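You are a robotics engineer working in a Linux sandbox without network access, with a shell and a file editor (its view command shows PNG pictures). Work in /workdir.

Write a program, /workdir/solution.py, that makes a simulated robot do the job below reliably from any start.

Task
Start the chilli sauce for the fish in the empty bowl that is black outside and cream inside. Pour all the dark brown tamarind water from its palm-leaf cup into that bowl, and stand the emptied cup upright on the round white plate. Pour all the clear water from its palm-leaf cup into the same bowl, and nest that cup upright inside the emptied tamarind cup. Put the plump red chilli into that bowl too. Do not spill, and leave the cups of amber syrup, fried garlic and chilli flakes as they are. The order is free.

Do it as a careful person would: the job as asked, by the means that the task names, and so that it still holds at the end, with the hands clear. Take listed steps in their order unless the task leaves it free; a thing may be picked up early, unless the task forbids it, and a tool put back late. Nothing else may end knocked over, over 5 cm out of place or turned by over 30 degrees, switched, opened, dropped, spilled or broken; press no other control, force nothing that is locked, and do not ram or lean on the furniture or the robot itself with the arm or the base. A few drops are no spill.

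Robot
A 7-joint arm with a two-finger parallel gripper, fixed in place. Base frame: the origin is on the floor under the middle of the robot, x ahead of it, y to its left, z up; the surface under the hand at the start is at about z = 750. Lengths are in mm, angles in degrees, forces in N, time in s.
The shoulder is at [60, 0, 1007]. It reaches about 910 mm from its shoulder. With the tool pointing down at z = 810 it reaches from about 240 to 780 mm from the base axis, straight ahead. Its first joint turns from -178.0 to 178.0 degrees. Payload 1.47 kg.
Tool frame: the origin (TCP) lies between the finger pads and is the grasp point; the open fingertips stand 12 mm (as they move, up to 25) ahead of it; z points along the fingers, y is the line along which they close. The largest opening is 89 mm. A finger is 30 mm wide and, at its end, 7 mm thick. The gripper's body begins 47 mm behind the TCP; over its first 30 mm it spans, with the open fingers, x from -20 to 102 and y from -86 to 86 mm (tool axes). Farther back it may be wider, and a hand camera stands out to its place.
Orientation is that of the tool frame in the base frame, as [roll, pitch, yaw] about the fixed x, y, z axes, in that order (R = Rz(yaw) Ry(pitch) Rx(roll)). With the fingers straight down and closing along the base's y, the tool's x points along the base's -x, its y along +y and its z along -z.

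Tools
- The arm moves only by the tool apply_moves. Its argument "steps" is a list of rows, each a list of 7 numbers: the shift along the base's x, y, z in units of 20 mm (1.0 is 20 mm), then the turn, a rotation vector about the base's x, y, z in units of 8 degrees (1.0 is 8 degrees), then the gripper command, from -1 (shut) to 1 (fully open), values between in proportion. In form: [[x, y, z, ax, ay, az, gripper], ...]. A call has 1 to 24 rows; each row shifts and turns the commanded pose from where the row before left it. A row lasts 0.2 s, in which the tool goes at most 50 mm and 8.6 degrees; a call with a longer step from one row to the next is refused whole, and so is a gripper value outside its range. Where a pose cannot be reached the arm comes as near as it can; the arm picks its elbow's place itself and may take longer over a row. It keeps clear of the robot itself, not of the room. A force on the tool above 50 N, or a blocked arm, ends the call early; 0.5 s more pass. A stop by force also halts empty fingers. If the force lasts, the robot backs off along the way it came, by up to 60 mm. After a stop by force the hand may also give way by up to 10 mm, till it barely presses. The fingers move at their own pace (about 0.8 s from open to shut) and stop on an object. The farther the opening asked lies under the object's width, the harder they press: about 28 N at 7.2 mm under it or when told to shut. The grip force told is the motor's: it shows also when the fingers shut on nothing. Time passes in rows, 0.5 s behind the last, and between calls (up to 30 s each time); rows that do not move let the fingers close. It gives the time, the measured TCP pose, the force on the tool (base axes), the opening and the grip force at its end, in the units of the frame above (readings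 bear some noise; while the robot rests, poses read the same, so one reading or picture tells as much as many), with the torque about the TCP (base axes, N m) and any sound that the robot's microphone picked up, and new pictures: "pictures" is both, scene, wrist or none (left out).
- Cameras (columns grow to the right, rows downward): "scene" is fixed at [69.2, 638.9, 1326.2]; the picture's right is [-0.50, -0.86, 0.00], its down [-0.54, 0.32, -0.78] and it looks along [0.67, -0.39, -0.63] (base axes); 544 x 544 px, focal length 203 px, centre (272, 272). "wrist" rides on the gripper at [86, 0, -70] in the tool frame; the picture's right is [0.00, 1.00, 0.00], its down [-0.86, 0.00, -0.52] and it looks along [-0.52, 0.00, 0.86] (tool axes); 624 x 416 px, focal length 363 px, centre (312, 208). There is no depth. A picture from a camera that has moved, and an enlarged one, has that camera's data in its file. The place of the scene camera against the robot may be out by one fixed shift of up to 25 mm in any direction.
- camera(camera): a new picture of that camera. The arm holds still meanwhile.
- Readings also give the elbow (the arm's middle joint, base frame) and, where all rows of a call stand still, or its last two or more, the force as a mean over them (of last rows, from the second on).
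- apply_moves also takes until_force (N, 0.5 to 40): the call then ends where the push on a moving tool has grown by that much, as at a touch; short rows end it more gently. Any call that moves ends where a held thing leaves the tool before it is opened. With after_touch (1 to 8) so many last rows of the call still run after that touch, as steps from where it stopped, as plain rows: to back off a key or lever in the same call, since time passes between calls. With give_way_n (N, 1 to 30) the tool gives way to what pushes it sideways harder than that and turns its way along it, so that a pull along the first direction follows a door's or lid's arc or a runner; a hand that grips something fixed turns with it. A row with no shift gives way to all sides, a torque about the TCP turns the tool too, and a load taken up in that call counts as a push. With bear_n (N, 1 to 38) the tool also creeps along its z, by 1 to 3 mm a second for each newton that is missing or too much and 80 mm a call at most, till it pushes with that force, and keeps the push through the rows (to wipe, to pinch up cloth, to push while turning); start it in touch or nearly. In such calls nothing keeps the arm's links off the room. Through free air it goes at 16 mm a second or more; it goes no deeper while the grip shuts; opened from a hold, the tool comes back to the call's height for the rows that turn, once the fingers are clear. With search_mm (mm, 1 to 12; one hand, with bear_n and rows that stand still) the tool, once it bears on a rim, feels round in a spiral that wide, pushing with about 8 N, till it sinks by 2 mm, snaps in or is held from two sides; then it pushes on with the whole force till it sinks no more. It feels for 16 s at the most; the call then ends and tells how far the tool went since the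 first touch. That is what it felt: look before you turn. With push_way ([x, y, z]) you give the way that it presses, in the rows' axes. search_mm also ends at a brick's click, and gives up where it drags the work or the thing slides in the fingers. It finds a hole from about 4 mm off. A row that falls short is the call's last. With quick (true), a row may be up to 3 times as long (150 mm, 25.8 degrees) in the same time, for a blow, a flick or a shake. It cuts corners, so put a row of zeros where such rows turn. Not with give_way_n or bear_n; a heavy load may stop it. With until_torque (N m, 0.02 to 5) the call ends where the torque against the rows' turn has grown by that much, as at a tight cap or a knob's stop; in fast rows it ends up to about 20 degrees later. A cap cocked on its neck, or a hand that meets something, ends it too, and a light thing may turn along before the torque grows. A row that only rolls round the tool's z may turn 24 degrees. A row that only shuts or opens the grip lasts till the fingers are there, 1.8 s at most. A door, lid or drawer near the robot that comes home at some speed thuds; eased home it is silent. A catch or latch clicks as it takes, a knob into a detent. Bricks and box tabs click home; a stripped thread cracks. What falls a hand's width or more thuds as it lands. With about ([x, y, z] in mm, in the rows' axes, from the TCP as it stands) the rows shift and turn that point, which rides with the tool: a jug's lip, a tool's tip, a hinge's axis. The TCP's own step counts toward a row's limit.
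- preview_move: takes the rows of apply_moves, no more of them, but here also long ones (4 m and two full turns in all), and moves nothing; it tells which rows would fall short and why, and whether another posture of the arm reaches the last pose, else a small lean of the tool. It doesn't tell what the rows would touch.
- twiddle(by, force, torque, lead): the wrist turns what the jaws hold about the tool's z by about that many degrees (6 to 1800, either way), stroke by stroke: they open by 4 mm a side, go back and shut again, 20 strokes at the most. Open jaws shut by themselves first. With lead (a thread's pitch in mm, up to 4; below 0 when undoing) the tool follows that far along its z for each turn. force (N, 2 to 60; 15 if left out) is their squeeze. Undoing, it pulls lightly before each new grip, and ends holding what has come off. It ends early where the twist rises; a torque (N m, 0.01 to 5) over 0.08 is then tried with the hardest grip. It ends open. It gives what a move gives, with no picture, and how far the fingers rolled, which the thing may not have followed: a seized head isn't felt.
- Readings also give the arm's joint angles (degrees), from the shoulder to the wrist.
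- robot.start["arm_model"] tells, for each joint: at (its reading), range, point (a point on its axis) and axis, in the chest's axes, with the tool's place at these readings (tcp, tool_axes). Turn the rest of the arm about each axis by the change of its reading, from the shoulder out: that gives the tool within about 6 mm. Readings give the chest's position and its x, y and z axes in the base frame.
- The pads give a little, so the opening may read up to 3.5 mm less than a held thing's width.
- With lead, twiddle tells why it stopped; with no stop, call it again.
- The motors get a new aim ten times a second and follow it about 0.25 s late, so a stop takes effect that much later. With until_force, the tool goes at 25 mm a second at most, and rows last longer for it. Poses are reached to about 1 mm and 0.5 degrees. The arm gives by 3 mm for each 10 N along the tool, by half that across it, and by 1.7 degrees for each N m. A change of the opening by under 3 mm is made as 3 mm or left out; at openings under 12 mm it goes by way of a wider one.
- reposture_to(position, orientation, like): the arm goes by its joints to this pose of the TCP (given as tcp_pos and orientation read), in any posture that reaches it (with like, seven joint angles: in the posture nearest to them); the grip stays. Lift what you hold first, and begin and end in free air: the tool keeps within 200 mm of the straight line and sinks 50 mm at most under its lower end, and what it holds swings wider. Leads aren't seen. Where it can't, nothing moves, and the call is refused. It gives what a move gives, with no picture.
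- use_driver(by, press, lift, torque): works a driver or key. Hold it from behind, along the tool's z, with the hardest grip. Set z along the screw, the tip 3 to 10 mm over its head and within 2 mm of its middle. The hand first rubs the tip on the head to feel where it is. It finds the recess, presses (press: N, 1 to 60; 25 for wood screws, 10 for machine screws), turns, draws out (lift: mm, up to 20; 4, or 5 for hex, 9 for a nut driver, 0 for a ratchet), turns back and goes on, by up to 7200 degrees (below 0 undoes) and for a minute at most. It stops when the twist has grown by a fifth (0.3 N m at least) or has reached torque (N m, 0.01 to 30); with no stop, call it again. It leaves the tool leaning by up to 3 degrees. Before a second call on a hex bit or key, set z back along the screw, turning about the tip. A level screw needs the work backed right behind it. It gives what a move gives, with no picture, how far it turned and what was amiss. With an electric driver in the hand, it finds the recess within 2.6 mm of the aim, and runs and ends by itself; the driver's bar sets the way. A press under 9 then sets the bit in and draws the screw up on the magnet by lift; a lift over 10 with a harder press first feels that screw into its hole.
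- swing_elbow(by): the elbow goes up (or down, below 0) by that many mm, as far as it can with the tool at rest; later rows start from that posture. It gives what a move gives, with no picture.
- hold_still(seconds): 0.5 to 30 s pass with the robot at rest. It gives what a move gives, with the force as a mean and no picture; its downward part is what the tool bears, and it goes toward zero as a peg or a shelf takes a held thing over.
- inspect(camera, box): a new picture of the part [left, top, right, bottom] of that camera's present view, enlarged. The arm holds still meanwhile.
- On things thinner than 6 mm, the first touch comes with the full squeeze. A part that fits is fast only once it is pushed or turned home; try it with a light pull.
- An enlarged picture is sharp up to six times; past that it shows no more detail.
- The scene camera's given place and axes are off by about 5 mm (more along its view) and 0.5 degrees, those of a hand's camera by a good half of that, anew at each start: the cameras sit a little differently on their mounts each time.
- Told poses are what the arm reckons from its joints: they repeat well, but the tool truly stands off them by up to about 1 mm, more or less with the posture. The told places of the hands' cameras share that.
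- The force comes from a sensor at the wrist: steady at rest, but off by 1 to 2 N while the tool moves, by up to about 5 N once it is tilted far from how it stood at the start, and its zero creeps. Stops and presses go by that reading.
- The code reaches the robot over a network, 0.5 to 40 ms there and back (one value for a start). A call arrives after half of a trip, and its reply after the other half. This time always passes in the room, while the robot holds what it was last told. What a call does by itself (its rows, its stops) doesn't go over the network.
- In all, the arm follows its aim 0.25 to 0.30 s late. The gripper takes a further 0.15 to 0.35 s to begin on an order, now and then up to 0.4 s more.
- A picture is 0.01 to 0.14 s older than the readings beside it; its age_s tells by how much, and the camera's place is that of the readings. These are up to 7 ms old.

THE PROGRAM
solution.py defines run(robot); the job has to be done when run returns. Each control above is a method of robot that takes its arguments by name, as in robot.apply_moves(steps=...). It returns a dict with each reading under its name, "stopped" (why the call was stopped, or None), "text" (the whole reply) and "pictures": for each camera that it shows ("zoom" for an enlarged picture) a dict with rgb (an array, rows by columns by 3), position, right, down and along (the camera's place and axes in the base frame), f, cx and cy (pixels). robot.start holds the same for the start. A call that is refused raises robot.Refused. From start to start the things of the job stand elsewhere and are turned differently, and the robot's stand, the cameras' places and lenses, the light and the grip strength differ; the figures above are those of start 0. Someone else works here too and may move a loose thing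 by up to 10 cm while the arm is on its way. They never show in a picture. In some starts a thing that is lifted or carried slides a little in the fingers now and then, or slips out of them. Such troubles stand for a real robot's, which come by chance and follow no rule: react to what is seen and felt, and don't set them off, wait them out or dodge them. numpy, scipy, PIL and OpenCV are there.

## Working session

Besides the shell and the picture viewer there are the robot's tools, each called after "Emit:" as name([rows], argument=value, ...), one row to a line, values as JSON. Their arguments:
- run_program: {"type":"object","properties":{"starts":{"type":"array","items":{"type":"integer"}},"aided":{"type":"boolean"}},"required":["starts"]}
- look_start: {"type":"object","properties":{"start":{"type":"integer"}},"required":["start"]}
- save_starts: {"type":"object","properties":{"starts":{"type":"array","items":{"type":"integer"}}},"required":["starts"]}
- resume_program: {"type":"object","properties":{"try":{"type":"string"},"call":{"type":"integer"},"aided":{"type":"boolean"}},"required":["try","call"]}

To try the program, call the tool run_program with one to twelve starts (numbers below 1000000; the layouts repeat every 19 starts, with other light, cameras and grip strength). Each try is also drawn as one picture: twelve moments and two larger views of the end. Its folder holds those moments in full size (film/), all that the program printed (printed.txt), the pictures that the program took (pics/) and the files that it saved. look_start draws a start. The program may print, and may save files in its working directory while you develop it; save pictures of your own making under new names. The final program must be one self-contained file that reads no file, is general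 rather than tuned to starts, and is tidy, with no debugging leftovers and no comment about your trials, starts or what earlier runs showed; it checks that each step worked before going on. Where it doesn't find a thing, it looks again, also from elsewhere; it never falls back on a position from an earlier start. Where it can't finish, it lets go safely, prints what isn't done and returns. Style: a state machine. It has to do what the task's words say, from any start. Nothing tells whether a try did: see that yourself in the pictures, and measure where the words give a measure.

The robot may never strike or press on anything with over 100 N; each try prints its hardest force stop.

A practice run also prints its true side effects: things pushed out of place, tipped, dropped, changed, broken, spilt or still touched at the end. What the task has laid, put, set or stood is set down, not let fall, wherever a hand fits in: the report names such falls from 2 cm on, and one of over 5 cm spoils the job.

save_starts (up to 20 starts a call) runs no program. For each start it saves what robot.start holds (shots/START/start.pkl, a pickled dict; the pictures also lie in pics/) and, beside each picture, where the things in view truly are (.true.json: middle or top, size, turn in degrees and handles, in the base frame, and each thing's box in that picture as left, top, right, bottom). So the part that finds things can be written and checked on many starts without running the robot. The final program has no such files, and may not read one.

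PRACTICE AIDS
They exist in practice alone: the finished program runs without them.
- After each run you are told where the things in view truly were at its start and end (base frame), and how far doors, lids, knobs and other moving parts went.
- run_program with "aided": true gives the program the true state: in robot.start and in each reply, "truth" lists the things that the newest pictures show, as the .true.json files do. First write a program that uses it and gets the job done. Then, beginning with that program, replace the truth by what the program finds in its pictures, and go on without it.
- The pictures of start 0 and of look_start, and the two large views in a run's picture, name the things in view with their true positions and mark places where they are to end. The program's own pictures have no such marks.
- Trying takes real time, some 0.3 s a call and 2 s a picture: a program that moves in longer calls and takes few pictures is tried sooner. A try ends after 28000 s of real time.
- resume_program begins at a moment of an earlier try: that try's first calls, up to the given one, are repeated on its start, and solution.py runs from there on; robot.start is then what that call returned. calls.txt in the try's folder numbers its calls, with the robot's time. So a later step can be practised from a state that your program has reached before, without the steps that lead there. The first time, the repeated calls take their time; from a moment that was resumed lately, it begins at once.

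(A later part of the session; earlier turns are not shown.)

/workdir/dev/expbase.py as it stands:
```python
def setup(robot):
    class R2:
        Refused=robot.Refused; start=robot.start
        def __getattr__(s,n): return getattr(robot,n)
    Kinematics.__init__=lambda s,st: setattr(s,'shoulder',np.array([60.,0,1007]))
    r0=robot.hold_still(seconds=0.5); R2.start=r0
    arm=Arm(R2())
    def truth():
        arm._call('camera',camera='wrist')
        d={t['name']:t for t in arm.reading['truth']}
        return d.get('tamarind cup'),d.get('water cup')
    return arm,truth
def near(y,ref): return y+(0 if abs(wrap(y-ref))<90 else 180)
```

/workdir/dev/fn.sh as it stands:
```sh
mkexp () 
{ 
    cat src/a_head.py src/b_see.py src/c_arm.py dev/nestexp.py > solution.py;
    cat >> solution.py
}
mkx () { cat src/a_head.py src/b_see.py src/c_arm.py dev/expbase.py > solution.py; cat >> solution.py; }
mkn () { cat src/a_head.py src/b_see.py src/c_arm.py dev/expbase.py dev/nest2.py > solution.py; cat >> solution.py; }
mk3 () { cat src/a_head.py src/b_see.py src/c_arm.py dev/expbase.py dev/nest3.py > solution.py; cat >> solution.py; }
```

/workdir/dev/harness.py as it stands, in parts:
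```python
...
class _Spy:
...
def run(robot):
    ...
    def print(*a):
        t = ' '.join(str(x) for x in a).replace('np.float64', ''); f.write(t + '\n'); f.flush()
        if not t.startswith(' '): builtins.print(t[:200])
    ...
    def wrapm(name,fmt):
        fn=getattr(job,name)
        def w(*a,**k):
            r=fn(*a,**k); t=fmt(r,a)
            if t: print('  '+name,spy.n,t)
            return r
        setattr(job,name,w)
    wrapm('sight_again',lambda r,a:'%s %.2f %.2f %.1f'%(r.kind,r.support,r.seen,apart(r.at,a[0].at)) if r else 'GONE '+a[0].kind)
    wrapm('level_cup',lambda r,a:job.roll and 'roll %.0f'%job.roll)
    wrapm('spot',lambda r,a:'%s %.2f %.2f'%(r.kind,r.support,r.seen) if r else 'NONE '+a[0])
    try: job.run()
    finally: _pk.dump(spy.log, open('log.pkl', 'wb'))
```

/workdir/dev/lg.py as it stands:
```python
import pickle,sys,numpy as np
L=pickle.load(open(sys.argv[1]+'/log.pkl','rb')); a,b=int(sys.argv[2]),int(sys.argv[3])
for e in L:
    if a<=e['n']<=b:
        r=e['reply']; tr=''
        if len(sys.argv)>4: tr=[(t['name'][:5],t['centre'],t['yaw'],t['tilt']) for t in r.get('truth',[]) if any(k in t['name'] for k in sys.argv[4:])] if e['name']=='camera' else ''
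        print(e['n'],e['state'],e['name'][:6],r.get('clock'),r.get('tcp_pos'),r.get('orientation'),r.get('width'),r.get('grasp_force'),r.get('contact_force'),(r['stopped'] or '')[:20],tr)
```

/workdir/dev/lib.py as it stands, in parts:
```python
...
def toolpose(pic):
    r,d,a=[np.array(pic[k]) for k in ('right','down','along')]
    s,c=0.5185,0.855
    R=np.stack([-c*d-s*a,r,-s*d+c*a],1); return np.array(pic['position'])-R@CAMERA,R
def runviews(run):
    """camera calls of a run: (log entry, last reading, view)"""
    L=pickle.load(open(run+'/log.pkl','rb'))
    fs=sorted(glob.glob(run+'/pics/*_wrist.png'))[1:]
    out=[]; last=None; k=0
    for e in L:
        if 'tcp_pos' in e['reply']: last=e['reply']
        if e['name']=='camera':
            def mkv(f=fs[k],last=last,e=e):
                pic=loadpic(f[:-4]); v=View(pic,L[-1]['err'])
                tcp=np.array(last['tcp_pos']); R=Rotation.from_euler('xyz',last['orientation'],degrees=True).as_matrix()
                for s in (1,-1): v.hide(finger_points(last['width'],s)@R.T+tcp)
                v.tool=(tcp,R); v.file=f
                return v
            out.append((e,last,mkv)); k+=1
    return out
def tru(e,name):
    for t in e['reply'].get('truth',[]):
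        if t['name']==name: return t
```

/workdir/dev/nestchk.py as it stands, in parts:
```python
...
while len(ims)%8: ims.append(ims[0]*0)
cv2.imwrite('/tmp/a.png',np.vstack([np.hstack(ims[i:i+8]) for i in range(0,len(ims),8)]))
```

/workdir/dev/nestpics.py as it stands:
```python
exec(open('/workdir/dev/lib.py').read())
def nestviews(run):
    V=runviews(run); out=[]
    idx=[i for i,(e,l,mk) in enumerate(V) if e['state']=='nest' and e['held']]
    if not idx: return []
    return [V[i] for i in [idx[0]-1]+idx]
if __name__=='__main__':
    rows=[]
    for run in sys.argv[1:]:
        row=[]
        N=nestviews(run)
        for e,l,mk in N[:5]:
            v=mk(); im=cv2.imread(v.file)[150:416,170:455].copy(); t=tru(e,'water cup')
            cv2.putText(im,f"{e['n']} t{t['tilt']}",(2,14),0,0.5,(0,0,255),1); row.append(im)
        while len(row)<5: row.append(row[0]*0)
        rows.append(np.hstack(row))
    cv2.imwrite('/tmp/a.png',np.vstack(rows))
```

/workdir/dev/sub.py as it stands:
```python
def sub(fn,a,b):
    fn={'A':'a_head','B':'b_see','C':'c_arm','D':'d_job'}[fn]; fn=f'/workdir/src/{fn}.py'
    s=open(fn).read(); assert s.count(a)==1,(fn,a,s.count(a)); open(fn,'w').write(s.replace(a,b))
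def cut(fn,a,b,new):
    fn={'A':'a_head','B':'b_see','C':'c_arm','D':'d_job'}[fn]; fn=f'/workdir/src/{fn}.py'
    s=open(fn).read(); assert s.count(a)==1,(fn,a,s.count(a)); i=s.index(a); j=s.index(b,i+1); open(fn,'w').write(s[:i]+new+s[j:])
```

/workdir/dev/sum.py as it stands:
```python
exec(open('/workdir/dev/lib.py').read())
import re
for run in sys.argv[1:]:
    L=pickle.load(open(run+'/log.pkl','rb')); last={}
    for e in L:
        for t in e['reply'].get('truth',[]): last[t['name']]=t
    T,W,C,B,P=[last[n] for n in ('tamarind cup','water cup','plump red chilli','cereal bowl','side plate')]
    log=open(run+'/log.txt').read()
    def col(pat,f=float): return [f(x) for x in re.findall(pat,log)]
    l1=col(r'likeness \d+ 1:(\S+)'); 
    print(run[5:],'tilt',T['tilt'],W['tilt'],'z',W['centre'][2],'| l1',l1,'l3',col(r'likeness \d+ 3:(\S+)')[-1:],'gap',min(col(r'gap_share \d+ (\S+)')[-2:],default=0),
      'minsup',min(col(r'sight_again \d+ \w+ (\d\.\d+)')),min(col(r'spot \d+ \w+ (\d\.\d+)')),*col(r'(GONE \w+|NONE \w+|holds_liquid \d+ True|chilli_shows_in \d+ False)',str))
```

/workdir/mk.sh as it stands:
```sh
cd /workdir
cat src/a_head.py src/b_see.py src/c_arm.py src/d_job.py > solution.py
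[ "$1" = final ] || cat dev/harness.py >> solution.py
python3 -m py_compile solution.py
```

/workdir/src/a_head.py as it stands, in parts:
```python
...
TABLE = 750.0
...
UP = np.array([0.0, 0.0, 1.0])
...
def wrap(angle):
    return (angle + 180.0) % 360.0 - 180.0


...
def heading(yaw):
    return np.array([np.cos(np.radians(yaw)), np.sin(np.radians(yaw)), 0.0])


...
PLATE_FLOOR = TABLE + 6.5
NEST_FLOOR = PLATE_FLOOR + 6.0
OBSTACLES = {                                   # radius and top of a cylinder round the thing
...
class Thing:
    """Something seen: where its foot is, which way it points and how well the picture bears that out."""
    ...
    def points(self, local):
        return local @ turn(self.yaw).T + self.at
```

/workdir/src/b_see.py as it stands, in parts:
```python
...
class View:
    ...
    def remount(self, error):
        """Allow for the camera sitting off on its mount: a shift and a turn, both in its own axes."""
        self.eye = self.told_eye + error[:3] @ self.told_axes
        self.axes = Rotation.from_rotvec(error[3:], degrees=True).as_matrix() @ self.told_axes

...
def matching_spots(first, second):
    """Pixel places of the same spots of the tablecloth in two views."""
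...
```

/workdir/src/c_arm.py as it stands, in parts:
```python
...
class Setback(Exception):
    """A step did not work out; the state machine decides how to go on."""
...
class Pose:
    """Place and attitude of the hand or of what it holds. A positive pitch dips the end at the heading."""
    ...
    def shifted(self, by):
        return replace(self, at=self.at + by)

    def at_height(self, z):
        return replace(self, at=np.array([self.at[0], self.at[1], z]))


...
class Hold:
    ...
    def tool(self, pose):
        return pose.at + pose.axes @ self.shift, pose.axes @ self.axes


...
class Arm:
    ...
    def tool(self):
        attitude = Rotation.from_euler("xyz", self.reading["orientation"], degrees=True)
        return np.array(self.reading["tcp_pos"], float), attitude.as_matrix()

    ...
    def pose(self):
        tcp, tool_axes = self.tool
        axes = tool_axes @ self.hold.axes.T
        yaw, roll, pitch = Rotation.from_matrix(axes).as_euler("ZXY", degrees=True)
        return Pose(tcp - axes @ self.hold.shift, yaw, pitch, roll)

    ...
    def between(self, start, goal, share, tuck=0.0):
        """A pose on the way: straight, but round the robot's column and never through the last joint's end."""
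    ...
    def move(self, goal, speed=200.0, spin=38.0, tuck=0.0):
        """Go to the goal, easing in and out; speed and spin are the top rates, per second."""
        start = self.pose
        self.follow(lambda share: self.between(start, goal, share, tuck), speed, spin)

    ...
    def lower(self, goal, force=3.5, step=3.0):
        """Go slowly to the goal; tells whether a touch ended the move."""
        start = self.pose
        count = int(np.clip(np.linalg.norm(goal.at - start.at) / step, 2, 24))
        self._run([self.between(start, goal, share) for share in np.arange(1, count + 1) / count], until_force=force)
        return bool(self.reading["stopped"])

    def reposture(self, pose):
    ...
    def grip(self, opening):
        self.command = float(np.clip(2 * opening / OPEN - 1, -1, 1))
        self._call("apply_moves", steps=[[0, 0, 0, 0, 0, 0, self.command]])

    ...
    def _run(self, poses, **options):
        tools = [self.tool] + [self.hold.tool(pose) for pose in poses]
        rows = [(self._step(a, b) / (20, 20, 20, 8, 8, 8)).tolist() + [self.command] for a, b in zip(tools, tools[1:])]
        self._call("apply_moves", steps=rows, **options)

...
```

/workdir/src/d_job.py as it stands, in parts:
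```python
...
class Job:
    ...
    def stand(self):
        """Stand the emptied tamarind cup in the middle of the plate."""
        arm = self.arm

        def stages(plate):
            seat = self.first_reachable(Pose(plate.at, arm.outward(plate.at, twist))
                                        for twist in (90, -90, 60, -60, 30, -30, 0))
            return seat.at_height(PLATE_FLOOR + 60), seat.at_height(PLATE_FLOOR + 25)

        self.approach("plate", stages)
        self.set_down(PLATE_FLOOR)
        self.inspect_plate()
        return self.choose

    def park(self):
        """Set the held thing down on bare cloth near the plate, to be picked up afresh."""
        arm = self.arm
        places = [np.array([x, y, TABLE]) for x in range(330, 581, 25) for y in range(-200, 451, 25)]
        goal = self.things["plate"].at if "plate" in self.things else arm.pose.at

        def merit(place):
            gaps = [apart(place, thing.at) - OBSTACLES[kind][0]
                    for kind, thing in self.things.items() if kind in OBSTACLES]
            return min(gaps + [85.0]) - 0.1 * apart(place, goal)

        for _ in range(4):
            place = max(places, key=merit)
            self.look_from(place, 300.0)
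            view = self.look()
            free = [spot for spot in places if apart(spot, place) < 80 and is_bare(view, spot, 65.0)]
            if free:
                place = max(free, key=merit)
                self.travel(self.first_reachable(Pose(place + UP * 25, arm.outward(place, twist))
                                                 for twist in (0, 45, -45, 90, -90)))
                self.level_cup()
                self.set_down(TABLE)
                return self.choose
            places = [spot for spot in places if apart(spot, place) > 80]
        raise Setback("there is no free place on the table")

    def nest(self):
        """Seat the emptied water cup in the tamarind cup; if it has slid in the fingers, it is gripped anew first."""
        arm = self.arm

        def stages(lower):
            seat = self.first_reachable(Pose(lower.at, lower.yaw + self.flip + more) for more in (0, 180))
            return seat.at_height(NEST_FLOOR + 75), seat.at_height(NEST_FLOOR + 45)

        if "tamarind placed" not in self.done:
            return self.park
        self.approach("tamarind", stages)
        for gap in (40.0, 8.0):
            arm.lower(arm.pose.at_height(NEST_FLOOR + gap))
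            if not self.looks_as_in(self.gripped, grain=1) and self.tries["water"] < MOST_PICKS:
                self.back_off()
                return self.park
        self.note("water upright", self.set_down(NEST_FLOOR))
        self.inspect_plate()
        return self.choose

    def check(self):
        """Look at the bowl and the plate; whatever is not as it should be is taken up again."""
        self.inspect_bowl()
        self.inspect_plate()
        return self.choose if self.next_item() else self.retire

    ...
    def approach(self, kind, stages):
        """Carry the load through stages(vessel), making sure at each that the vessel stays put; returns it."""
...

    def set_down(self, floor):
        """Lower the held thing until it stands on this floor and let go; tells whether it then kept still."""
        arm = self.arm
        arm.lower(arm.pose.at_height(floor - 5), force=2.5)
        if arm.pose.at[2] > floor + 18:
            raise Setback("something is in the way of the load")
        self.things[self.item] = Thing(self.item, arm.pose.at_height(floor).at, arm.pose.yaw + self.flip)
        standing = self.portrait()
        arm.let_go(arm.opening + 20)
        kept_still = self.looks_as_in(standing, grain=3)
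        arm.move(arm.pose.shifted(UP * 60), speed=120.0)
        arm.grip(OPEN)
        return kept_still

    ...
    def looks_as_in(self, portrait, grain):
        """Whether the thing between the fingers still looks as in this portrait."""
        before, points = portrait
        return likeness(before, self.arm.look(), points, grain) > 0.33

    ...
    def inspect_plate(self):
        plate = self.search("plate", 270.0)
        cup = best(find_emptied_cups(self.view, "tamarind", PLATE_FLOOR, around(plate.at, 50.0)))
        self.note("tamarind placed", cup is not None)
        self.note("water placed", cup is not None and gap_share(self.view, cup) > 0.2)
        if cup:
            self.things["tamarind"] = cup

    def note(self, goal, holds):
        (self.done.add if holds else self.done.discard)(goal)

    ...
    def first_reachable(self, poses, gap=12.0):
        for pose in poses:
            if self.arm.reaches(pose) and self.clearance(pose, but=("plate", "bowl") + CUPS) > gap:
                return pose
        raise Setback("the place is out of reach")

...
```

Emit:
resume_program(try="012_start15", call=114, aided=true)

```text
start 15: the program ran to its end; ended at 318 s after 110 calls; force stops 0; side effects: tamarind cup is still touched; water cup is still touched; picture: runs/032_start15/film.png
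truly, at the start (base frame, mm): tamarind cup middle [633.0, 312.0, 772.0], turned -104.0 degrees; cereal bowl middle [479.0, 3.0, 784.0], turned 106.0 degrees; side plate middle [311.0, 399.0, 760.0], turned 117.0 degrees; water cup middle [496.0, 272.0, 774.0], turned -84.0 degrees; plump red chilli middle [314.0, -289.0, 759.0], turned -107.0 degrees
truly, at the end (base frame, mm): tamarind cup middle [314.0, 410.0, 778.0], turned -17.0 degrees; cereal bowl middle [479.0, 3.0, 784.0], turned 106.0 degrees; side plate middle [311.0, 399.0, 760.0], turned 117.0 degrees; water cup middle [315.0, 409.0, 789.0], turned -24.0 degrees; garlic cup middle [625.0, 420.0, 770.0], turned 28.0 degrees; fish sauce bottle middle [637.0, 571.0, 895.0], turned -90.0 degrees; cap middle [637.0, 571.0, 1034.0], turned -90.0 degrees
9 1 1 1 2 2 3 3 5 M
```

```bash
cd /workdir && cat runs/032_start15/trials.txt
```

```text
0  0.5 -1.3 -0.8 True 808.1 808.1 off -1 1 786.0 0 0 -> (786.0, 1, 0) 0 0
1  -6.1 4.5 2.3 True 808.3 808.3 off 0 0 786.0 1 0 -> (786.0, 1, 0) 0 0
2  -0.8 1.9 0.6 True 808.2 808.2 off -1 0 786.0 1 0 -> (786.0, 1, 0) 0 0
3  -1.4 2.4 -0.6 True 807.7 807.7 off 0 1 786.0 1 0 -> (786.0, 2, 1) 0 0
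4  -0.8 -2.0 0.9 True 807.4 807.4 off 0 0 786.0 2 0 -> (786.0, 2, 0) 0 0
5  -0.2 1.4 -1.2 True 807.9 807.9 off -1 0 786.0 2 0 -> (786.0, 3, 0) 0 0
6  0.3 -2.2 1.7 True 807.8 807.8 off -1 0 786.0 3 0 -> (786.0, 3, 0) 0 0
7  0.5 0.8 0.8 True 807.6 807.6 off -1 0 786.0 5 0 -> (786.0, 5, 0) 0 0
```

```bash
cd /workdir && cat > dev/off.py <<'EOF'
__name__='x'; exec(open('/workdir/dev/nestpics.py').read())
R=[]
for run in sys.argv[1:]:
    N=[x for x in nestviews(run) if 840<x[1]['tcp_pos'][2]<860]
    if not N: continue
    e,l,mk=N[-1]; T=tru(e,'tamarind cup'); W=tru(e,'water cup')
    if not T or W['tilt']>2: continue
    y=l['orientation'][2]+180; d=np.array(W['centre'])-T['centre']
    R.append((d@heading(y),d@heading(y+90),wrap(2*(W['yaw']-T['yaw']))/2))
R=np.array(R); print(len(R),R.mean(0),R.std(0),np.abs(R).max(0))
EOF
python3 dev/off.py runs/011_* runs/012_* runs/023_* runs/025_*
```

```text
23 [-0.6   0.08  0.57] [1.64 0.96 0.71] [3.88 2.23 2.  ]
```

```bash
cd /workdir && python3 - <<'EOF'
exec(open('dev/sub.py').read())
cut('D','''        self.approach("tamarind", stages)
        for gap in (40.0, 8.0):''','''        self.inspect_plate()
        return self.choose

    def check''','''        self.approach("tamarind", stages)
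        may_regrip = self.tries["water"] < MOST_PICKS
        for step in (None, self.centre_lower_cup):
            pass
''')
cut('D','    def nest(self):','    def check(self):','''    def nest(self):
        """Seat the emptied water cup in the tamarind cup, pointing the same way.

        A cup that is let go above its seat may jump or jam, so one that has slid or does not seat is gripped anew.
        """
        def stages(lower):
            seat = self.first_reachable(Pose(lower.at, lower.yaw + self.flip + more) for more in (0, 180))
            return seat.at_height(NEST_FLOOR + 75), seat.at_height(NEST_FLOOR + 45)

        if "tamarind placed" not in self.done:
            return self.park
        may_regrip = self.tries["water"] < MOST_PICKS
        self.approach("tamarind", stages)
        if may_regrip and not self.looks_as_in(self.gripped, grain=1):
            return self.park
        self.centre_lower_cup()
        if may_regrip and not self.looks_as_in(self.gripped, grain=1):
            return self.park
        if self.touch_down(NEST_FLOOR) > 1.5 and may_regrip:
            return self.park
        self.note("water upright", self.release(NEST_FLOOR))
        self.inspect_plate()
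        return self.choose

''')
cut('D','    def set_down(self, floor):','        self.things[self.item] = Thing(self.item, arm.pose.at_height(floor)','''    def centre_lower_cup(self):
        """Sway the held cup just above its seat, less each time, which nudges the lower cup into line."""
        arm = self.arm
        over = arm.pose.at_height(NEST_FLOOR + 3.8)
        ways = np.array([(1, 0, 0), (-1, 0, 0), (0, 0, 0), (0, 0.8, 0), (0, -0.8, 0), (0, 0, 0)])
        if not arm.lower(over.shifted(UP * 5)):
            arm.feel([over] + [replace(over, at=over.points(size * way)) for size in (5, 3.5, 2) for way in ways], 4.0)

    def touch_down(self, floor):
        """Lower the held thing until it touches; tells how far above this floor that was."""
        self.arm.lower(self.arm.pose.at_height(floor - 5), force=2.5)
        height = self.arm.pose.at[2] - floor
        if height > 18:
            raise Setback("something is in the way of the load")
        return height

    def release(self, floor):
        """Let go of the thing that stands on this floor and lift the hand off; tells whether it kept still."""
        arm = self.arm
''')
sub('D','''        self.set_down(PLATE_FLOOR)
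''','''        self.touch_down(PLATE_FLOOR)
        self.release(PLATE_FLOOR)
''')
sub('D','''                self.set_down(TABLE)
''','''                self.touch_down(TABLE)
                self.release(TABLE)
''')
sub('A','NEST_FLOOR = PLATE_FLOOR + 6.0','NEST_FLOOR = PLATE_FLOOR + 5.2')
sub('C','''        self._run([self.between(start, goal, share) for share in np.arange(1, count + 1) / count], until_force=force)
        return bool(self.reading["stopped"])
''','''        return self.feel([self.between(start, goal, share) for share in np.arange(1, count + 1) / count], force)

    def feel(self, poses, force):
        """Go slowly through these poses; tells whether a touch with this force ended the move."""
        self._run(poses, until_force=force)
        return bool(self.reading["stopped"])
''')
s=open('dev/harness.py').read()
s=s.replace("    wrapm('level_cup'","    wrapm('touch_down',lambda r,a:'%.1f'%r)\n    wrapm('level_cup'")
open('dev/harness.py','w').write(s)
s=open('dev/sum.py').read()
s=s.replace("'| l1',l1,","'| l1',l1,'td',col(r'touch_down \\d+ (\\S+)'),")
open('dev/sum.py','w').write(s)
EOF
. dev/fn.sh; mkx <<'EOF'
def run(robot):
    arm,truth=setup(robot)
    for k in range(16):
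        r=robot.apply_moves(steps=[[0,0,0.25,0,0,0,2*50/89-1]],pictures='wrist')
        T=[t for t in r['truth'] if t['name']=='tamarind cup'][0]
        print(round(r['tcp_pos'][2]-780),r['width'],T['centre'][1:],T['tilt'],end=' | ')
        if r['width']<52: break
EOF
```

```text
(no output)
```

Emit:
resume_program(try="025_start204", call=45, aided=true)

```text
start 204: the program ran to its end; ended at 74 s after 7 calls; force stops 0; side effects: tamarind cup is still touched; picture: runs/033_start204/film.png
truly, at the start (base frame, mm): tamarind cup middle [597.0, 355.0, 772.0], turned 175.0 degrees; cereal bowl middle [378.0, 112.0, 784.0], turned -16.0 degrees; side plate middle [376.0, 445.0, 760.0], turned -143.0 degrees; water cup middle [573.0, 226.0, 774.0], turned -66.0 degrees; plump red chilli middle [590.0, -156.0, 759.0], turned 123.0 degrees
truly, at the end (base frame, mm): tamarind cup middle [598.0, 359.0, 775.0], turned 172.0 degrees; cereal bowl middle [375.0, 111.0, 784.0], turned -18.0 degrees; side plate middle [376.0, 445.0, 760.0], turned -143.0 degrees; water cup middle [573.0, 226.0, 774.0], turned -66.0 degrees; plump red chilli middle [362.0, 110.0, 772.0], turned -167.0 degrees; garlic cup middle [625.0, 470.0, 770.0], turned 28.0 degrees; small banana leaf middle [772.0, 355.0, 771.0], its own corners [[714.0, 447.0, 775.0], [714.0, 270.0, 774.0], [828.0, 265.0, 770.0], [838.0, 441.0, 770.0]], 100% lying open; chopping board middle [790.0, 356.0, 760.0], turned -91.0 degrees; crispy fried fish middle [813.0, 350.0, 788.0], turned -95.0 degrees; kitchen paper middle [812.0, 345.0, 773.0], its own corners [[750.0, 480.0, 781.0], [727.0, 223.0, 785.0], [875.0, 209.0, 774.0], [897.0, 466.0, 789.0]], 100% lying open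; fish sauce bottle middle [637.0, 621.0, 895.0], turned -90.0 degrees; palm syrup cup middle [662.0, 54.0, 770.0], turned -110.0 degrees; cap middle [637.0, 621.0, 1034.0], turned -90.0 degrees; spring onion piece middle [759.0, 709.0, 759.0], turned -71.0 degrees; spring onion piece middle [770.0, 706.0, 759.0], turned -78.0 degrees; spring onion piece middle [793.0, 697.0, 759.0], turned -82.0 degrees
4 63.5 [354.0, 776.0] 5 | 9 63.5 [354.0, 781.0] 5 | 14 63.5 [353.0, 786.0] 5 | 20 63.5 [353.0, 792.0] 5 | 25 63.5 [351.0, 776.0] 15 | 25 50.2 [359.0, 775.0] 12 |
```

```bash
cd /workdir && . dev/fn.sh; mkx <<'EOF'
def run(robot):
    arm,truth=setup(robot)
    arm.grip(60.5); print(arm.reading['width'],arm.reading['grasp_force'])
    try: arm.move(arm.pose.shifted(UP*92),speed=70)
    except Setback as s: print(arm.tool[0][2],arm.opening)
    T,W=truth(); print(T['centre'],T['tilt'],arm.opening)
    arm.move(arm.pose.shifted(UP*20))
EOF
```

```text
(no output)
```

Emit:
resume_program(try="025_start204", call=43, aided=true)

```text
start 204: the program ran to its end; ended at 73 s after 5 calls; force stops 0; side effects: spilled 5 ml or g; something was spilt; picture: runs/034_start204/film.png
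truly, at the start (base frame, mm): tamarind cup middle [597.0, 355.0, 772.0], turned 175.0 degrees; cereal bowl middle [378.0, 112.0, 784.0], turned -16.0 degrees; side plate middle [376.0, 445.0, 760.0], turned -143.0 degrees; water cup middle [573.0, 226.0, 774.0], turned -66.0 degrees; plump red chilli middle [590.0, -156.0, 759.0], turned 123.0 degrees
truly, at the end (base frame, mm): tamarind cup middle [596.0, 343.0, 772.0], turned 175.0 degrees; cereal bowl middle [375.0, 111.0, 784.0], turned -18.0 degrees; side plate middle [376.0, 445.0, 760.0], turned -143.0 degrees; water cup middle [573.0, 226.0, 774.0], turned -66.0 degrees; plump red chilli middle [362.0, 110.0, 772.0], turned -167.0 degrees; garlic cup middle [625.0, 470.0, 770.0], turned 28.0 degrees; small banana leaf middle [772.0, 355.0, 771.0], its own corners [[714.0, 447.0, 775.0], [714.0, 270.0, 774.0], [828.0, 265.0, 770.0], [838.0, 441.0, 770.0]], 100% lying open; chopping board middle [790.0, 356.0, 760.0], turned -91.0 degrees; crispy fried fish middle [813.0, 350.0, 788.0], turned -95.0 degrees; kitchen paper middle [812.0, 345.0, 773.0], its own corners [[750.0, 480.0, 781.0], [727.0, 223.0, 785.0], [875.0, 209.0, 774.0], [897.0, 466.0, 789.0]], 100% lying open; fish sauce bottle middle [637.0, 621.0, 895.0], turned -90.0 degrees; cap middle [637.0, 621.0, 1034.0], turned -90.0 degrees; palm syrup cup middle [662.0, 54.0, 770.0], turned -110.0 degrees; spring onion piece middle [759.0, 709.0, 759.0], turned -71.0 degrees; spring onion piece middle [770.0, 706.0, 759.0], turned -78.0 degrees; spring onion piece middle [793.0, 697.0, 759.0], turned -82.0 degrees
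63.8 17.2
855.3 60.8
[596.0, 343.0, 772.0] 0 60.8
```

Emit:
resume_program(try="025_start210", call=44, aided=true)

```text
start 210: the program ran to its end; ended at 71 s after 5 calls; force stops 0; side effects: none; picture: runs/035_start210/film.png
truly, at the start (base frame, mm): tamarind cup middle [620.0, 214.0, 772.0], turned 5.0 degrees; cereal bowl middle [321.0, -62.0, 784.0], turned -139.0 degrees; side plate middle [405.0, 219.0, 760.0], turned 116.0 degrees; water cup middle [542.0, 16.0, 774.0], turned 175.0 degrees; plump red chilli middle [592.0, -196.0, 759.0], turned -4.0 degrees
truly, at the end (base frame, mm): tamarind cup middle [617.0, 220.0, 772.0], turned 0.0 degrees; cereal bowl middle [321.0, -62.0, 784.0], turned -139.0 degrees; side plate middle [405.0, 219.0, 760.0], turned 116.0 degrees; water cup middle [542.0, 16.0, 774.0], turned 175.0 degrees; plump red chilli middle [324.0, -66.0, 770.0], turned -6.0 degrees; garlic cup middle [626.0, 370.0, 770.0], turned 28.0 degrees; small banana leaf middle [772.0, 255.0, 771.0], its own corners [[715.0, 347.0, 775.0], [714.0, 170.0, 774.0], [828.0, 165.0, 770.0], [838.0, 341.0, 770.0]], 100% lying open; crispy fried fish middle [813.0, 250.0, 788.0], turned -95.0 degrees; chopping board middle [790.0, 256.0, 760.0], turned -91.0 degrees; kitchen paper middle [812.0, 245.0, 773.0], its own corners [[750.0, 380.0, 781.0], [727.0, 123.0, 785.0], [875.0, 109.0, 774.0], [897.0, 366.0, 789.0]], 100% lying open; palm syrup cup middle [662.0, -46.0, 770.0], turned -110.0 degrees; fish sauce bottle middle [637.0, 521.0, 895.0], turned -90.0 degrees; dark wooden spoon middle [826.0, -92.0, 764.0], turned -82.0 degrees; large banana leaf middle [807.0, -144.0, 754.0], its own corners [[711.0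, 6.0, 778.0], [718.0, -303.0, 764.0], [910.0, -295.0, 750.0], [899.0, 14.0, 770.0]], 100% lying open; oval platter middle [795.0, 605.0, 764.0], turned -94.0 degrees; sugar bowl middle [753.0, -204.0, 778.0], turned -97.0 degrees
64.0 17.9
830.0 60.0
[617.0, 220.0, 772.0] 0 60.0
```

```bash
cd /workdir && sh mk.sh
```

```text
(no output)
```

Emit:
run_program(starts=[200,212,213,214,215,216,217,218,219,220,221,222], aided=true)

```text
start 200: the program ran to its end; ended at 255 s after 169 calls; force stops 0; side effects: none; picture: runs/036_start200/film.png
truly, at the start (base frame, mm): tamarind cup middle [683.0, 312.0, 772.0], turned -104.0 degrees; cereal bowl middle [480.0, 220.0, 784.0], turned -58.0 degrees; side plate middle [378.0, 468.0, 760.0], turned 159.0 degrees; water cup middle [668.0, 181.0, 774.0], turned -53.0 degrees; plump red chilli middle [393.0, -82.0, 759.0], turned -31.0 degrees
truly, at the end (base frame, mm): tamarind cup middle [380.0, 466.0, 778.0], turned -36.0 degrees; cereal bowl middle [480.0, 220.0, 784.0], turned -58.0 degrees; side plate middle [378.0, 468.0, 760.0], turned 159.0 degrees; water cup middle [380.0, 466.0, 786.0], turned -35.0 degrees; plump red chilli middle [484.0, 220.0, 771.0], turned 35.0 degrees; palm syrup cup middle [712.0, 4.0, 770.0], turned -110.0 degrees

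start 212: the program ran to its end; ended at 226 s after 138 calls; force stops 0; side effects: none; picture: runs/036_start212/film.png
truly, at the start (base frame, mm): tamarind cup middle [633.0, 312.0, 772.0], turned -104.0 degrees; cereal bowl middle [421.0, 3.0, 784.0], turned -6.0 degrees; side plate middle [335.0, 519.0, 760.0], turned -149.0 degrees; water cup middle [501.0, 268.0, 774.0], turned 2.0 degrees; plump red chilli middle [326.0, -169.0, 759.0], turned 68.0 degrees; cap middle [637.0, 571.0, 1034.0], turned -90.0 degrees
truly, at the end (base frame, mm): tamarind cup middle [336.0, 518.0, 778.0], turned -26.0 degrees; cereal bowl middle [418.0, 4.0, 784.0], turned -6.0 degrees; side plate middle [335.0, 519.0, 760.0], turned -149.0 degrees; water cup middle [335.0, 518.0, 786.0], turned -26.0 degrees; plump red chilli middle [414.0, 1.0, 771.0], turned 173.0 degrees; palm syrup cup middle [662.0, 4.0, 770.0], turned -110.0 degrees; cap middle [637.0, 571.0, 1034.0], turned -90.0 degrees

start 213: the program ran to its end; ended at 341 s after 230 calls; force stops 0; side effects: none; picture: runs/036_start213/film.png
truly, at the start (base frame, mm): tamarind cup middle [581.0, 262.0, 772.0], turned -65.0 degrees; cereal bowl middle [333.0, 56.0, 784.0], turned -70.0 degrees; side plate middle [391.0, 520.0, 760.0], turned 52.0 degrees; water cup middle [607.0, 150.0, 774.0], turned 6.0 degrees; plump red chilli middle [543.0, 34.0, 759.0], turned -108.0 degrees; fish sauce bottle middle [637.0, 571.0, 895.0], turned -90.0 degrees; garlic cup middle [626.0, 420.0, 770.0], turned 28.0 degrees
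truly, at the end (base frame, mm): tamarind cup middle [390.0, 518.0, 778.0], turned -31.0 degrees; cereal bowl middle [332.0, 56.0, 784.0], turned -69.0 degrees; side plate middle [391.0, 520.0, 760.0], turned 52.0 degrees; water cup middle [390.0, 518.0, 786.0], turned -30.0 degrees; plump red chilli middle [329.0, 56.0, 772.0], turned -177.0 degrees; palm syrup cup middle [662.0, 4.0, 770.0], turned -110.0 degrees

start 214: the program ran to its end; ended at 224 s after 146 calls; force stops 0; side effects: none; picture: runs/036_start214/film.png
truly, at the start (base frame, mm): tamarind cup middle [621.0, 347.0, 772.0], turned -72.0 degrees; cereal bowl middle [424.0, 76.0, 784.0], turned -5.0 degrees; side plate middle [383.0, 495.0, 760.0], turned -116.0 degrees; water cup middle [615.0, 221.0, 774.0], turned -169.0 degrees; plump red chilli middle [278.0, 29.0, 759.0], turned 169.0 degrees
truly, at the end (base frame, mm): tamarind cup middle [384.0, 494.0, 778.0], turned -32.0 degrees; cereal bowl middle [421.0, 76.0, 784.0], turned -6.0 degrees; side plate middle [383.0, 495.0, 760.0], turned -116.0 degrees; water cup middle [383.0, 495.0, 786.0], turned -33.0 degrees; plump red chilli middle [418.0, 73.0, 771.0], turned -177.0 degrees; palm syrup cup middle [662.0, 54.0, 770.0], turned -110.0 degrees

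start 215: the program ran to its end; ended at 231 s after 151 calls; force stops 0; side effects: none; picture: runs/036_start215/film.png
truly, at the start (base frame, mm): tamarind cup middle [583.0, 277.0, 772.0], turned 5.0 degrees; cereal bowl middle [340.0, 131.0, 784.0], turned -92.0 degrees; side plate middle [309.0, 350.0, 760.0], turned -1.0 degrees; water cup middle [531.0, -57.0, 774.0], turned 87.0 degrees; plump red chilli middle [373.0, -328.0, 759.0], turned 151.0 degrees
truly, at the end (base frame, mm): tamarind cup middle [307.0, 353.0, 778.0], turned 144.0 degrees; cereal bowl middle [339.0, 131.0, 784.0], turned -92.0 degrees; side plate middle [309.0, 350.0, 760.0], turned -1.0 degrees; water cup middle [307.0, 352.0, 786.0], turned 145.0 degrees; plump red chilli middle [336.0, 130.0, 772.0], turned -160.0 degrees; palm syrup cup middle [662.0, 4.0, 770.0], turned -110.0 degrees; cap middle [637.0, 571.0, 1034.0], turned -90.0 degrees

start 216: the program ran to its end; ended at 220 s after 137 calls; force stops 0; side effects: none; picture: runs/036_start216/film.png
truly, at the start (base frame, mm): tamarind cup middle [466.0, 355.0, 772.0], turned -86.0 degrees; cereal bowl middle [457.0, 150.0, 784.0], turned -71.0 degrees; side plate middle [408.0, 607.0, 760.0], turned -106.0 degrees; water cup middle [618.0, 197.0, 774.0], turned -122.0 degrees; plump red chilli middle [561.0, -148.0, 759.0], turned -118.0 degrees
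truly, at the end (base frame, mm): tamarind cup middle [407.0, 608.0, 778.0], turned -29.0 degrees; cereal bowl middle [454.0, 150.0, 784.0], turned -71.0 degrees; side plate middle [408.0, 607.0, 760.0], turned -106.0 degrees; water cup middle [406.0, 608.0, 786.0], turned -28.0 degrees; plump red chilli middle [451.0, 147.0, 771.0], turned -164.0 degrees; palm syrup cup middle [662.0, 54.0, 770.0], turned -110.0 degrees

start 217: the program ran to its end; ended at 286 s after 178 calls; force stops 0; side effects: none; picture: runs/036_start217/film.png
truly, at the start (base frame, mm): tamarind cup middle [582.0, 274.0, 772.0], turned 2.0 degrees; cereal bowl middle [273.0, -92.0, 784.0], turned 97.0 degrees; side plate middle [359.0, 317.0, 760.0], turned -43.0 degrees; water cup middle [605.0, 148.0, 774.0], turned 16.0 degrees; plump red chilli middle [395.0, -233.0, 759.0], turned 138.0 degrees; palm syrup cup middle [662.0, 4.0, 770.0], turned -110.0 degrees; cap middle [637.0, 571.0, 1034.0], turned -90.0 degrees
truly, at the end (base frame, mm): tamarind cup middle [357.0, 313.0, 778.0], turned 134.0 degrees; cereal bowl middle [273.0, -91.0, 784.0], turned 99.0 degrees; side plate middle [359.0, 317.0, 760.0], turned -43.0 degrees; water cup middle [357.0, 313.0, 786.0], turned 134.0 degrees; plump red chilli middle [271.0, -89.0, 771.0], turned 150.0 degrees; palm syrup cup middle [662.0, 4.0, 770.0], turned -110.0 degrees

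start 218: the program ran to its end; ended at 255 s after 168 calls; force stops 0; side effects: none; picture: runs/036_start218/film.png
truly, at the start (base frame, mm): tamarind cup middle [655.0, 228.0, 772.0], turned -20.0 degrees; cereal bowl middle [473.0, -12.0, 784.0], turned -148.0 degrees; side plate middle [382.0, 294.0, 760.0], turned -132.0 degrees; water cup middle [630.0, 112.0, 774.0], turned -104.0 degrees; plump red chilli middle [420.0, -189.0, 759.0], turned -58.0 degrees
truly, at the end (base frame, mm): tamarind cup middle [383.0, 297.0, 778.0], turned 133.0 degrees; cereal bowl middle [473.0, -12.0, 784.0], turned -148.0 degrees; side plate middle [382.0, 294.0, 760.0], turned -132.0 degrees; water cup middle [383.0, 296.0, 786.0], turned 133.0 degrees; plump red chilli middle [476.0, -12.0, 772.0], turned 4.0 degrees; cap middle [687.0, 521.0, 1034.0], turned -90.0 degrees; garlic cup middle [676.0, 370.0, 770.0], turned 28.0 degrees; palm syrup cup middle [712.0, -46.0, 770.0], turned -110.0 degrees

start 219: the program ran to its end; ended at 213 s after 137 calls; force stops 0; side effects: none; picture: runs/036_start219/film.png
truly, at the start (base frame, mm): tamarind cup middle [683.0, 312.0, 772.0], turned -104.0 degrees; cereal bowl middle [480.0, 220.0, 784.0], turned -58.0 degrees; side plate middle [378.0, 468.0, 760.0], turned 159.0 degrees; water cup middle [668.0, 181.0, 774.0], turned -53.0 degrees; plump red chilli middle [393.0, -82.0, 759.0], turned -31.0 degrees
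truly, at the end (base frame, mm): tamarind cup middle [380.0, 472.0, 778.0], turned -30.0 degrees; cereal bowl middle [480.0, 220.0, 784.0], turned -58.0 degrees; side plate middle [378.0, 468.0, 760.0], turned 159.0 degrees; water cup middle [379.0, 472.0, 786.0], turned -34.0 degrees; plump red chilli middle [482.0, 223.0, 771.0], turned 32.0 degrees; palm syrup cup middle [712.0, 4.0, 770.0], turned -110.0 degrees

start 220: the program ran to its end; ended at 217 s after 137 calls; force stops 0; side effects: none; picture: runs/036_start220/film.png
truly, at the start (base frame, mm): tamarind cup middle [622.0, 344.0, 772.0], turned -124.0 degrees; cereal bowl middle [345.0, 179.0, 784.0], turned -176.0 degrees; side plate middle [473.0, 538.0, 760.0], turned 92.0 degrees; water cup middle [597.0, 61.0, 774.0], turned 86.0 degrees; plump red chilli middle [346.0, -114.0, 759.0], turned 15.0 degrees; palm syrup cup middle [712.0, 54.0, 770.0], turned -110.0 degrees
truly, at the end (base frame, mm): tamarind cup middle [471.0, 539.0, 778.0], turned -38.0 degrees; cereal bowl middle [345.0, 179.0, 784.0], turned -176.0 degrees; side plate middle [473.0, 538.0, 760.0], turned 92.0 degrees; water cup middle [470.0, 539.0, 786.0], turned -37.0 degrees; plump red chilli middle [350.0, 177.0, 772.0], turned 40.0 degrees; palm syrup cup middle [712.0, 54.0, 770.0], turned -110.0 degrees

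start 221: the program ran to its end; ended at 217 s after 137 calls; force stops 0; side effects: none; picture: runs/036_start221/film.png
truly, at the start (base frame, mm): tamarind cup middle [683.0, 362.0, 772.0], turned -104.0 degrees; cereal bowl middle [475.0, 123.0, 784.0], turned 169.0 degrees; side plate middle [467.0, 421.0, 760.0], turned -146.0 degrees; water cup middle [675.0, 228.0, 774.0], turned 116.0 degrees; plump red chilli middle [455.0, -258.0, 759.0], turned 130.0 degrees
truly, at the end (base frame, mm): tamarind cup middle [466.0, 422.0, 778.0], turned -44.0 degrees; cereal bowl middle [473.0, 123.0, 784.0], turned 169.0 degrees; side plate middle [467.0, 421.0, 760.0], turned -146.0 degrees; water cup middle [465.0, 423.0, 786.0], turned -43.0 degrees; plump red chilli middle [470.0, 122.0, 771.0], turned -167.0 degrees; palm syrup cup middle [712.0, 54.0, 770.0], turned -110.0 degrees

start 222: the program ran to its end; ended at 823 s after 622 calls; force stops 0; side effects: none; picture: runs/036_start222/film.png
truly, at the start (base frame, mm): tamarind cup middle [512.0, 340.0, 772.0], turned -90.0 degrees; cereal bowl middle [433.0, 134.0, 784.0], turned -91.0 degrees; side plate middle [306.0, 334.0, 760.0], turned 86.0 degrees; water cup middle [549.0, -58.0, 774.0], turned -105.0 degrees; plump red chilli middle [392.0, -138.0, 759.0], turned 166.0 degrees; cap middle [637.0, 521.0, 1034.0], turned -90.0 degrees
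truly, at the end (base frame, mm): tamarind cup middle [484.0, 402.0, 772.0], turned -133.0 degrees; cereal bowl middle [433.0, 134.0, 784.0], turned -91.0 degrees; side plate middle [306.0, 334.0, 760.0], turned 86.0 degrees; water cup middle [535.0, 277.0, 774.0], turned -152.0 degrees; plump red chilli middle [429.0, 137.0, 772.0], turned -154.0 degrees; cap middle [637.0, 521.0, 1034.0], turned -90.0 degrees; garlic cup middle [626.0, 370.0, 770.0], turned 28.0 degrees; palm syrup cup middle [662.0, -46.0, 770.0], turned -110.0 degrees; small banana leaf middle [772.0, 255.0, 771.0], its own corners [[715.0, 347.0, 775.0], [714.0, 170.0, 774.0], [828.0, 165.0, 770.0], [838.0, 341.0, 770.0]], 100% lying open
stand: the plate does not stay in one place
stand: the plate cannot be found
stand: the plate does not stay in one place
stand: the plate does not stay in one place
stand: the plate does not stay in one place
stand: the plate does not stay in one place
stand: the plate does not stay in one place
stand: the plate does not stay in one place
stand: the plate does not stay in one place
stand: the plate does not stay in one place
Not done: the tamarind cup does not stand on the plate.
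Not done: the water cup is not nested in the tamarind cup.
Not done: the water cup was not seen to come to rest upright.
```

```bash
cd /workdir && python3 dev/sum.py $(ls -d runs/036_* | grep -v 222) 2>/dev/null | cut -c5-170; grep -n -A9 "> stand" runs/036_start222/log.txt | head -12 | cut -c1-90; cat > dev/pic.py <<'EOF'
exec(open('/workdir/dev/lib.py').read())
V={e['n']:mk for e,l,mk in runviews(sys.argv[1])}
ims=[]
for n in sys.argv[2:]:
    v=V[int(n)](); im=cv2.imread(v.file); cv2.putText(im,n,(2,14),0,0.5,(0,0,255),1); ims.append(im)
cv2.imwrite('/tmp/a.png',np.hstack(ims)); print('ok')
EOF
```

```text
start200 tilt 0 1 z 786.0 | l1 [-0.04, 0.66, 0.69] td [-0.6, -0.2, -4.0, 0.0] l3 [0.97] gap 0.65 minsup 0.93 0.92
start212 tilt 0 0 z 786.0 | l1 [0.65, 0.64] td [0.6, 0.0, -0.1] l3 [0.94] gap 0.65 minsup 0.93 0.91
start213 tilt 0 0 z 786.0 | l1 [0.66, -0.05, -0.02, 0.19, 0.68, 0.67] td [0.9, 6.7, -0.6, -3.9, -1.0, 0.0] l3 [0.94] gap 0.6 minsup 0.9 0.9
start214 tilt 0 0 z 786.0 | l1 [0.46, 0.45] td [-0.1, -0.1, 0.1] l3 [0.93] gap 0.39 minsup 0.83 0.89 GONE chilli
start215 tilt 0 1 z 786.0 | l1 [0.59, 0.58] td [-0.1, -0.1, -0.3] l3 [0.95] gap 0.56 minsup 0.9 0.91 GONE chilli NONE chilli
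start216 tilt 0 0 z 786.0 | l1 [0.41, 0.43] td [-0.4, -0.8, 0.0] l3 [0.93] gap 0.51 minsup 0.88 0.91
start217 tilt 0 1 z 786.0 | l1 [0.7, 0.03, 0.73, 0.74] td [4.3, 0.8, -0.7, 0.0] l3 [0.97] gap 0.54 minsup 0.89 0.91
start218 tilt 0 0 z 786.0 | l1 [0.08, 0.59, 0.6] td [-0.1, -0.4, -0.6, -0.1] l3 [0.94] gap 0.54 minsup 0.87 0.87
start219 tilt 0 0 z 786.0 | l1 [0.61, 0.62] td [-0.0, 0.0, 0.3] l3 [0.95] gap 0.38 minsup 0.94 0.94
start220 tilt 0 0 z 786.0 | l1 [0.68, 0.7] td [-0.3, 0.0, -0.1] l3 [0.97] gap 0.5 minsup 0.87 0.91
start221 tilt 0 1 z 786.0 | l1 [0.51, 0.49] td [-0.3, 0.0, 0.3] l3 [0.94] gap 0.54 minsup 0.91 0.89
27: > stand tamarind call 67 t 99.8 J [38.3, -5.9, -15.1, 141.8, -2.6, 43.8, -83.9]
28-  sight_again 70 GONE plate
29-  spot 72 NONE plate
30-  spot 74 plate 0.90 0.93
31-  spot 76 plate 0.89 0.54
32-  sight_again 79 GONE plate
33-  spot 81 NONE plate
34-  spot 83 plate 0.91 0.84
35-  spot 85 plate 0.88 0.54
36-  sight_again 88 GONE plate
--
44: > stand tamarind call 103 t 143.5 J [54.2, -11.0, -4.4, 129.6, -0.9, 61.2, -92.5]
```

```bash
cd /workdir && python3 dev/pic.py runs/036_start222 70 72 76 && python3 dev/lg.py runs/036_start222 66 76 plate | cut -c1-150
```

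```text
ok
66 pour apply_ 99.8 [421.7, 153.9, 864.1] [179.8, 0.2, 109.0] 63.7 19.7 [0.3, -0.6, -0.6]  
67 pour camera None None None None None None  [('side ', [306.0, 334.0, 760.0], 86.0, 0)]
68 stand apply_ 103.2 [300.7, 340.1, 859.4] [179.9, 0.4, 144.8] 63.7 19.7 [0.5, -0.7, -0.5]  
69 stand apply_ 104.6 [299.1, 338.5, 845.9] [179.8, 0.3, 145.3] 63.7 20.7 [0.5, -0.4, -0.7]  
70 stand camera None None None None None None  [('side ', [306.0, 334.0, 760.0], 86.0, 0)]
71 stand apply_ 106.8 [316.7, 327.2, 952.3] [179.8, -0.1, 144.8] 63.7 20.0 [0.2, -1.0, -0.6]  
72 stand camera None None None None None None  [('side ', [306.0, 334.0, 760.0], 86.0, 0)]
73 stand apply_ 109.2 [283.2, 349.1, 1065.8] [179.9, 0.2, 145.3] 63.7 19.5 [0.4, -0.5, -0.4]  
74 stand camera None None None None None None  [('side ', [306.0, 334.0, 760.0], 86.0, 0)]
75 stand apply_ 111.7 [325.2, 310.9, 951.8] [179.9, 0.2, 140.0] 63.7 20.1 [0.3, -0.4, -0.6]  
76 stand camera None None None None None None  [('side ', [306.0, 334.0, 760.0], 86.0, 0)]
```

View /tmp/a.png

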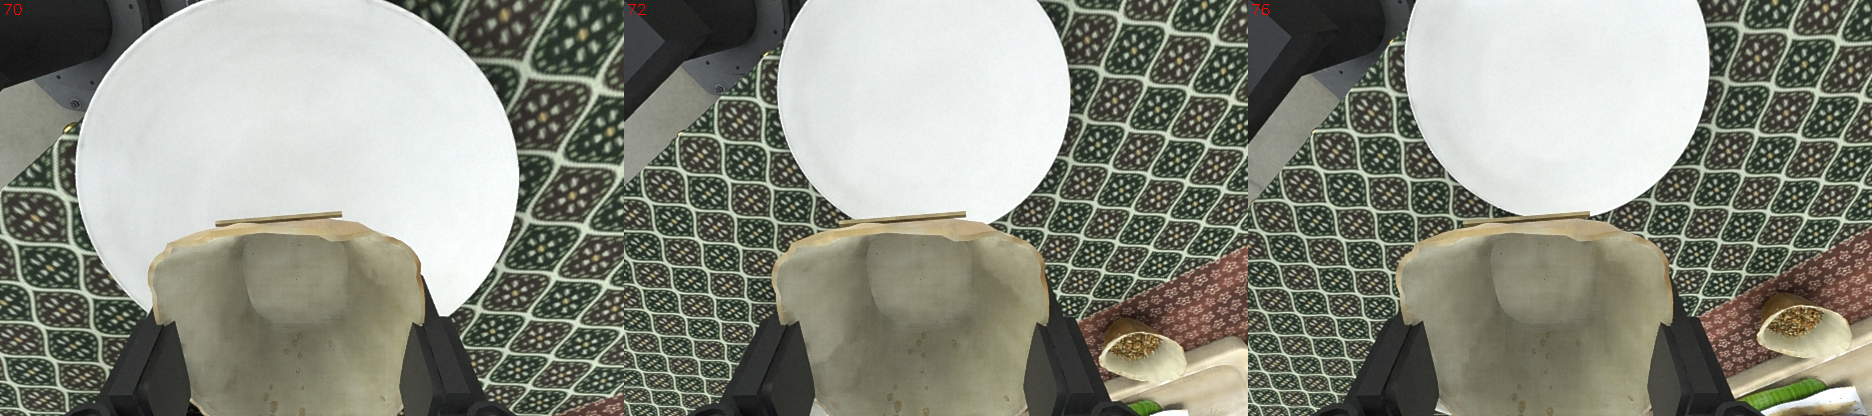

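```bash
cd /workdir && cat > dev/cal.py <<'EOF'
exec(open('/workdir/dev/lib.py').read())
def survey_views(run):
    V=runviews(run); return [mk() for e,l,mk in V if e['state']=='survey'],V
if __name__=='__main__':
  for run in sys.argv[1:]:
    L=pickle.load(open(run+'/log.pkl','rb'))
    vs,V=survey_views(run)
    for v in vs: v.remount(np.zeros(6))
    n=[len(matching_spots(a,b)[0]) for i,a in enumerate(vs) for b in vs[i+1:]]
    print(run[5:],L[-1]['err'],n)
EOF
python3 dev/cal.py runs/036_* | cut -c5-; python3 dev/pic.py runs/036_start222 1 4 6
```

```text
Traceback (most recent call last):
  File "/workdir/dev/cal.py", line 7, in <module>
    vs,V=survey_views(run)
         ~~~~~~~~~~~~^^^^^
  File "/workdir/dev/cal.py", line 3, in survey_views
    V=runviews(run); return [mk() for e,l,mk in V if e['state']=='survey'],V
                             ~~^^
  File "<string>", line 20, in mkv
TypeError: 'NoneType' object is not subscriptable
Traceback (most recent call last):
  File "/workdir/dev/pic.py", line 5, in <module>
    v=V[int(n)](); im=cv2.imread(v.file); cv2.putText(im,n,(2,14),0,0.5,(0,0,255),1); ims.append(im)
  File "<string>", line 20, in mkv
TypeError: 'NoneType' object is not subscriptable
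```

```bash
cd /workdir && sed -i "s/out=\[\]; last=None; k=0/out=[]; last=dict(tcp_pos=[0,0,3000.],orientation=[0,0,0],width=88); k=0/" dev/lib.py && python3 - <<'EOF'
s=open('/workdir/dev/lib.py').read()
s=s.replace("                for s in (1,-1): v.hide","                if tcp[2]==3000: tcp,R=toolpose(pic)\n                for s in (1,-1): v.hide")
open('/workdir/dev/lib.py','w').write(s)
EOF
python3 dev/cal.py runs/036_* | cut -c5-; python3 dev/lg.py runs/036_start222 1 9 | cut -c1-70
```

```text
start200 [-2.71  0.88 -2.71  0.21  0.04 -0.03] [132, 30, 134, 44, 80, 11]
start212 [ 3.53  0.99 -2.7  -0.22  0.29 -0.11] [98, 77, 46, 62, 77, 24]
start213 [-1.42  2.15  0.34  0.27 -0.29  0.13] [68, 81, 17, 53, 72, 15]
start214 [0.33 0.65 6.07 0.03 0.28 0.11] [55, 72, 5, 42, 66, 12]
start215 [ 0.77 -0.29 -6.36  0.02  0.13  0.07] [114, 70, 100, 77, 76, 26]
start216 [ 3.85 -1.7  -1.34 -0.16 -0.1  -0.05] [106, 52, 51, 42, 68, 3]
start217 [ 2.53  1.58 -1.23  0.02  0.01  0.03] [116, 60, 51, 54, 75, 15]
start218 [ 0.71  1.5  -0.09  0.13  0.25  0.04] [111, 110, 28, 66, 58, 15]
start219 [ 1.24  0.19 -6.66 -0.03  0.29  0.07] [98, 52, 62, 50, 86, 8]
start220 [ 0.13  1.83 -1.99  0.08 -0.07 -0.11] [113, 76, 45, 64, 82, 22]
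start221 [-3.24  2.48 -3.86  0.04 -0.01 -0.24] [67, 77, 10, 43, 71, 7]
start222 [ 0.6  -0.71  1.78  0.06  0.11 -0.43] [26, 67, 11, 56, 59, 23]
1 survey camera None None None None None None  
2 survey apply_ 0.8 [305.6, 347.4, 1187.7] [-179.9, 0.1, 180.0] 88.8 0
3 survey repost 4.6 [452.3, 149.7, 1165.6] [-179.8, -30.9, -0.1] 88.8 
4 survey camera None None None None None None  
5 survey apply_ 7.6 [451.8, 470.8, 1166.0] [179.8, -31.0, 0.2] 88.8 0.
6 survey camera None None None None None None  
7 survey apply_ 12.2 [452.4, -171.2, 1166.1] [-179.8, -31.0, -0.1] 88.
8 survey camera None None None None None None  
9 pick apply_ 17.4 [452.4, -170.8, 1165.9] [-179.9, -31.0, -0.1] 52.0 
```

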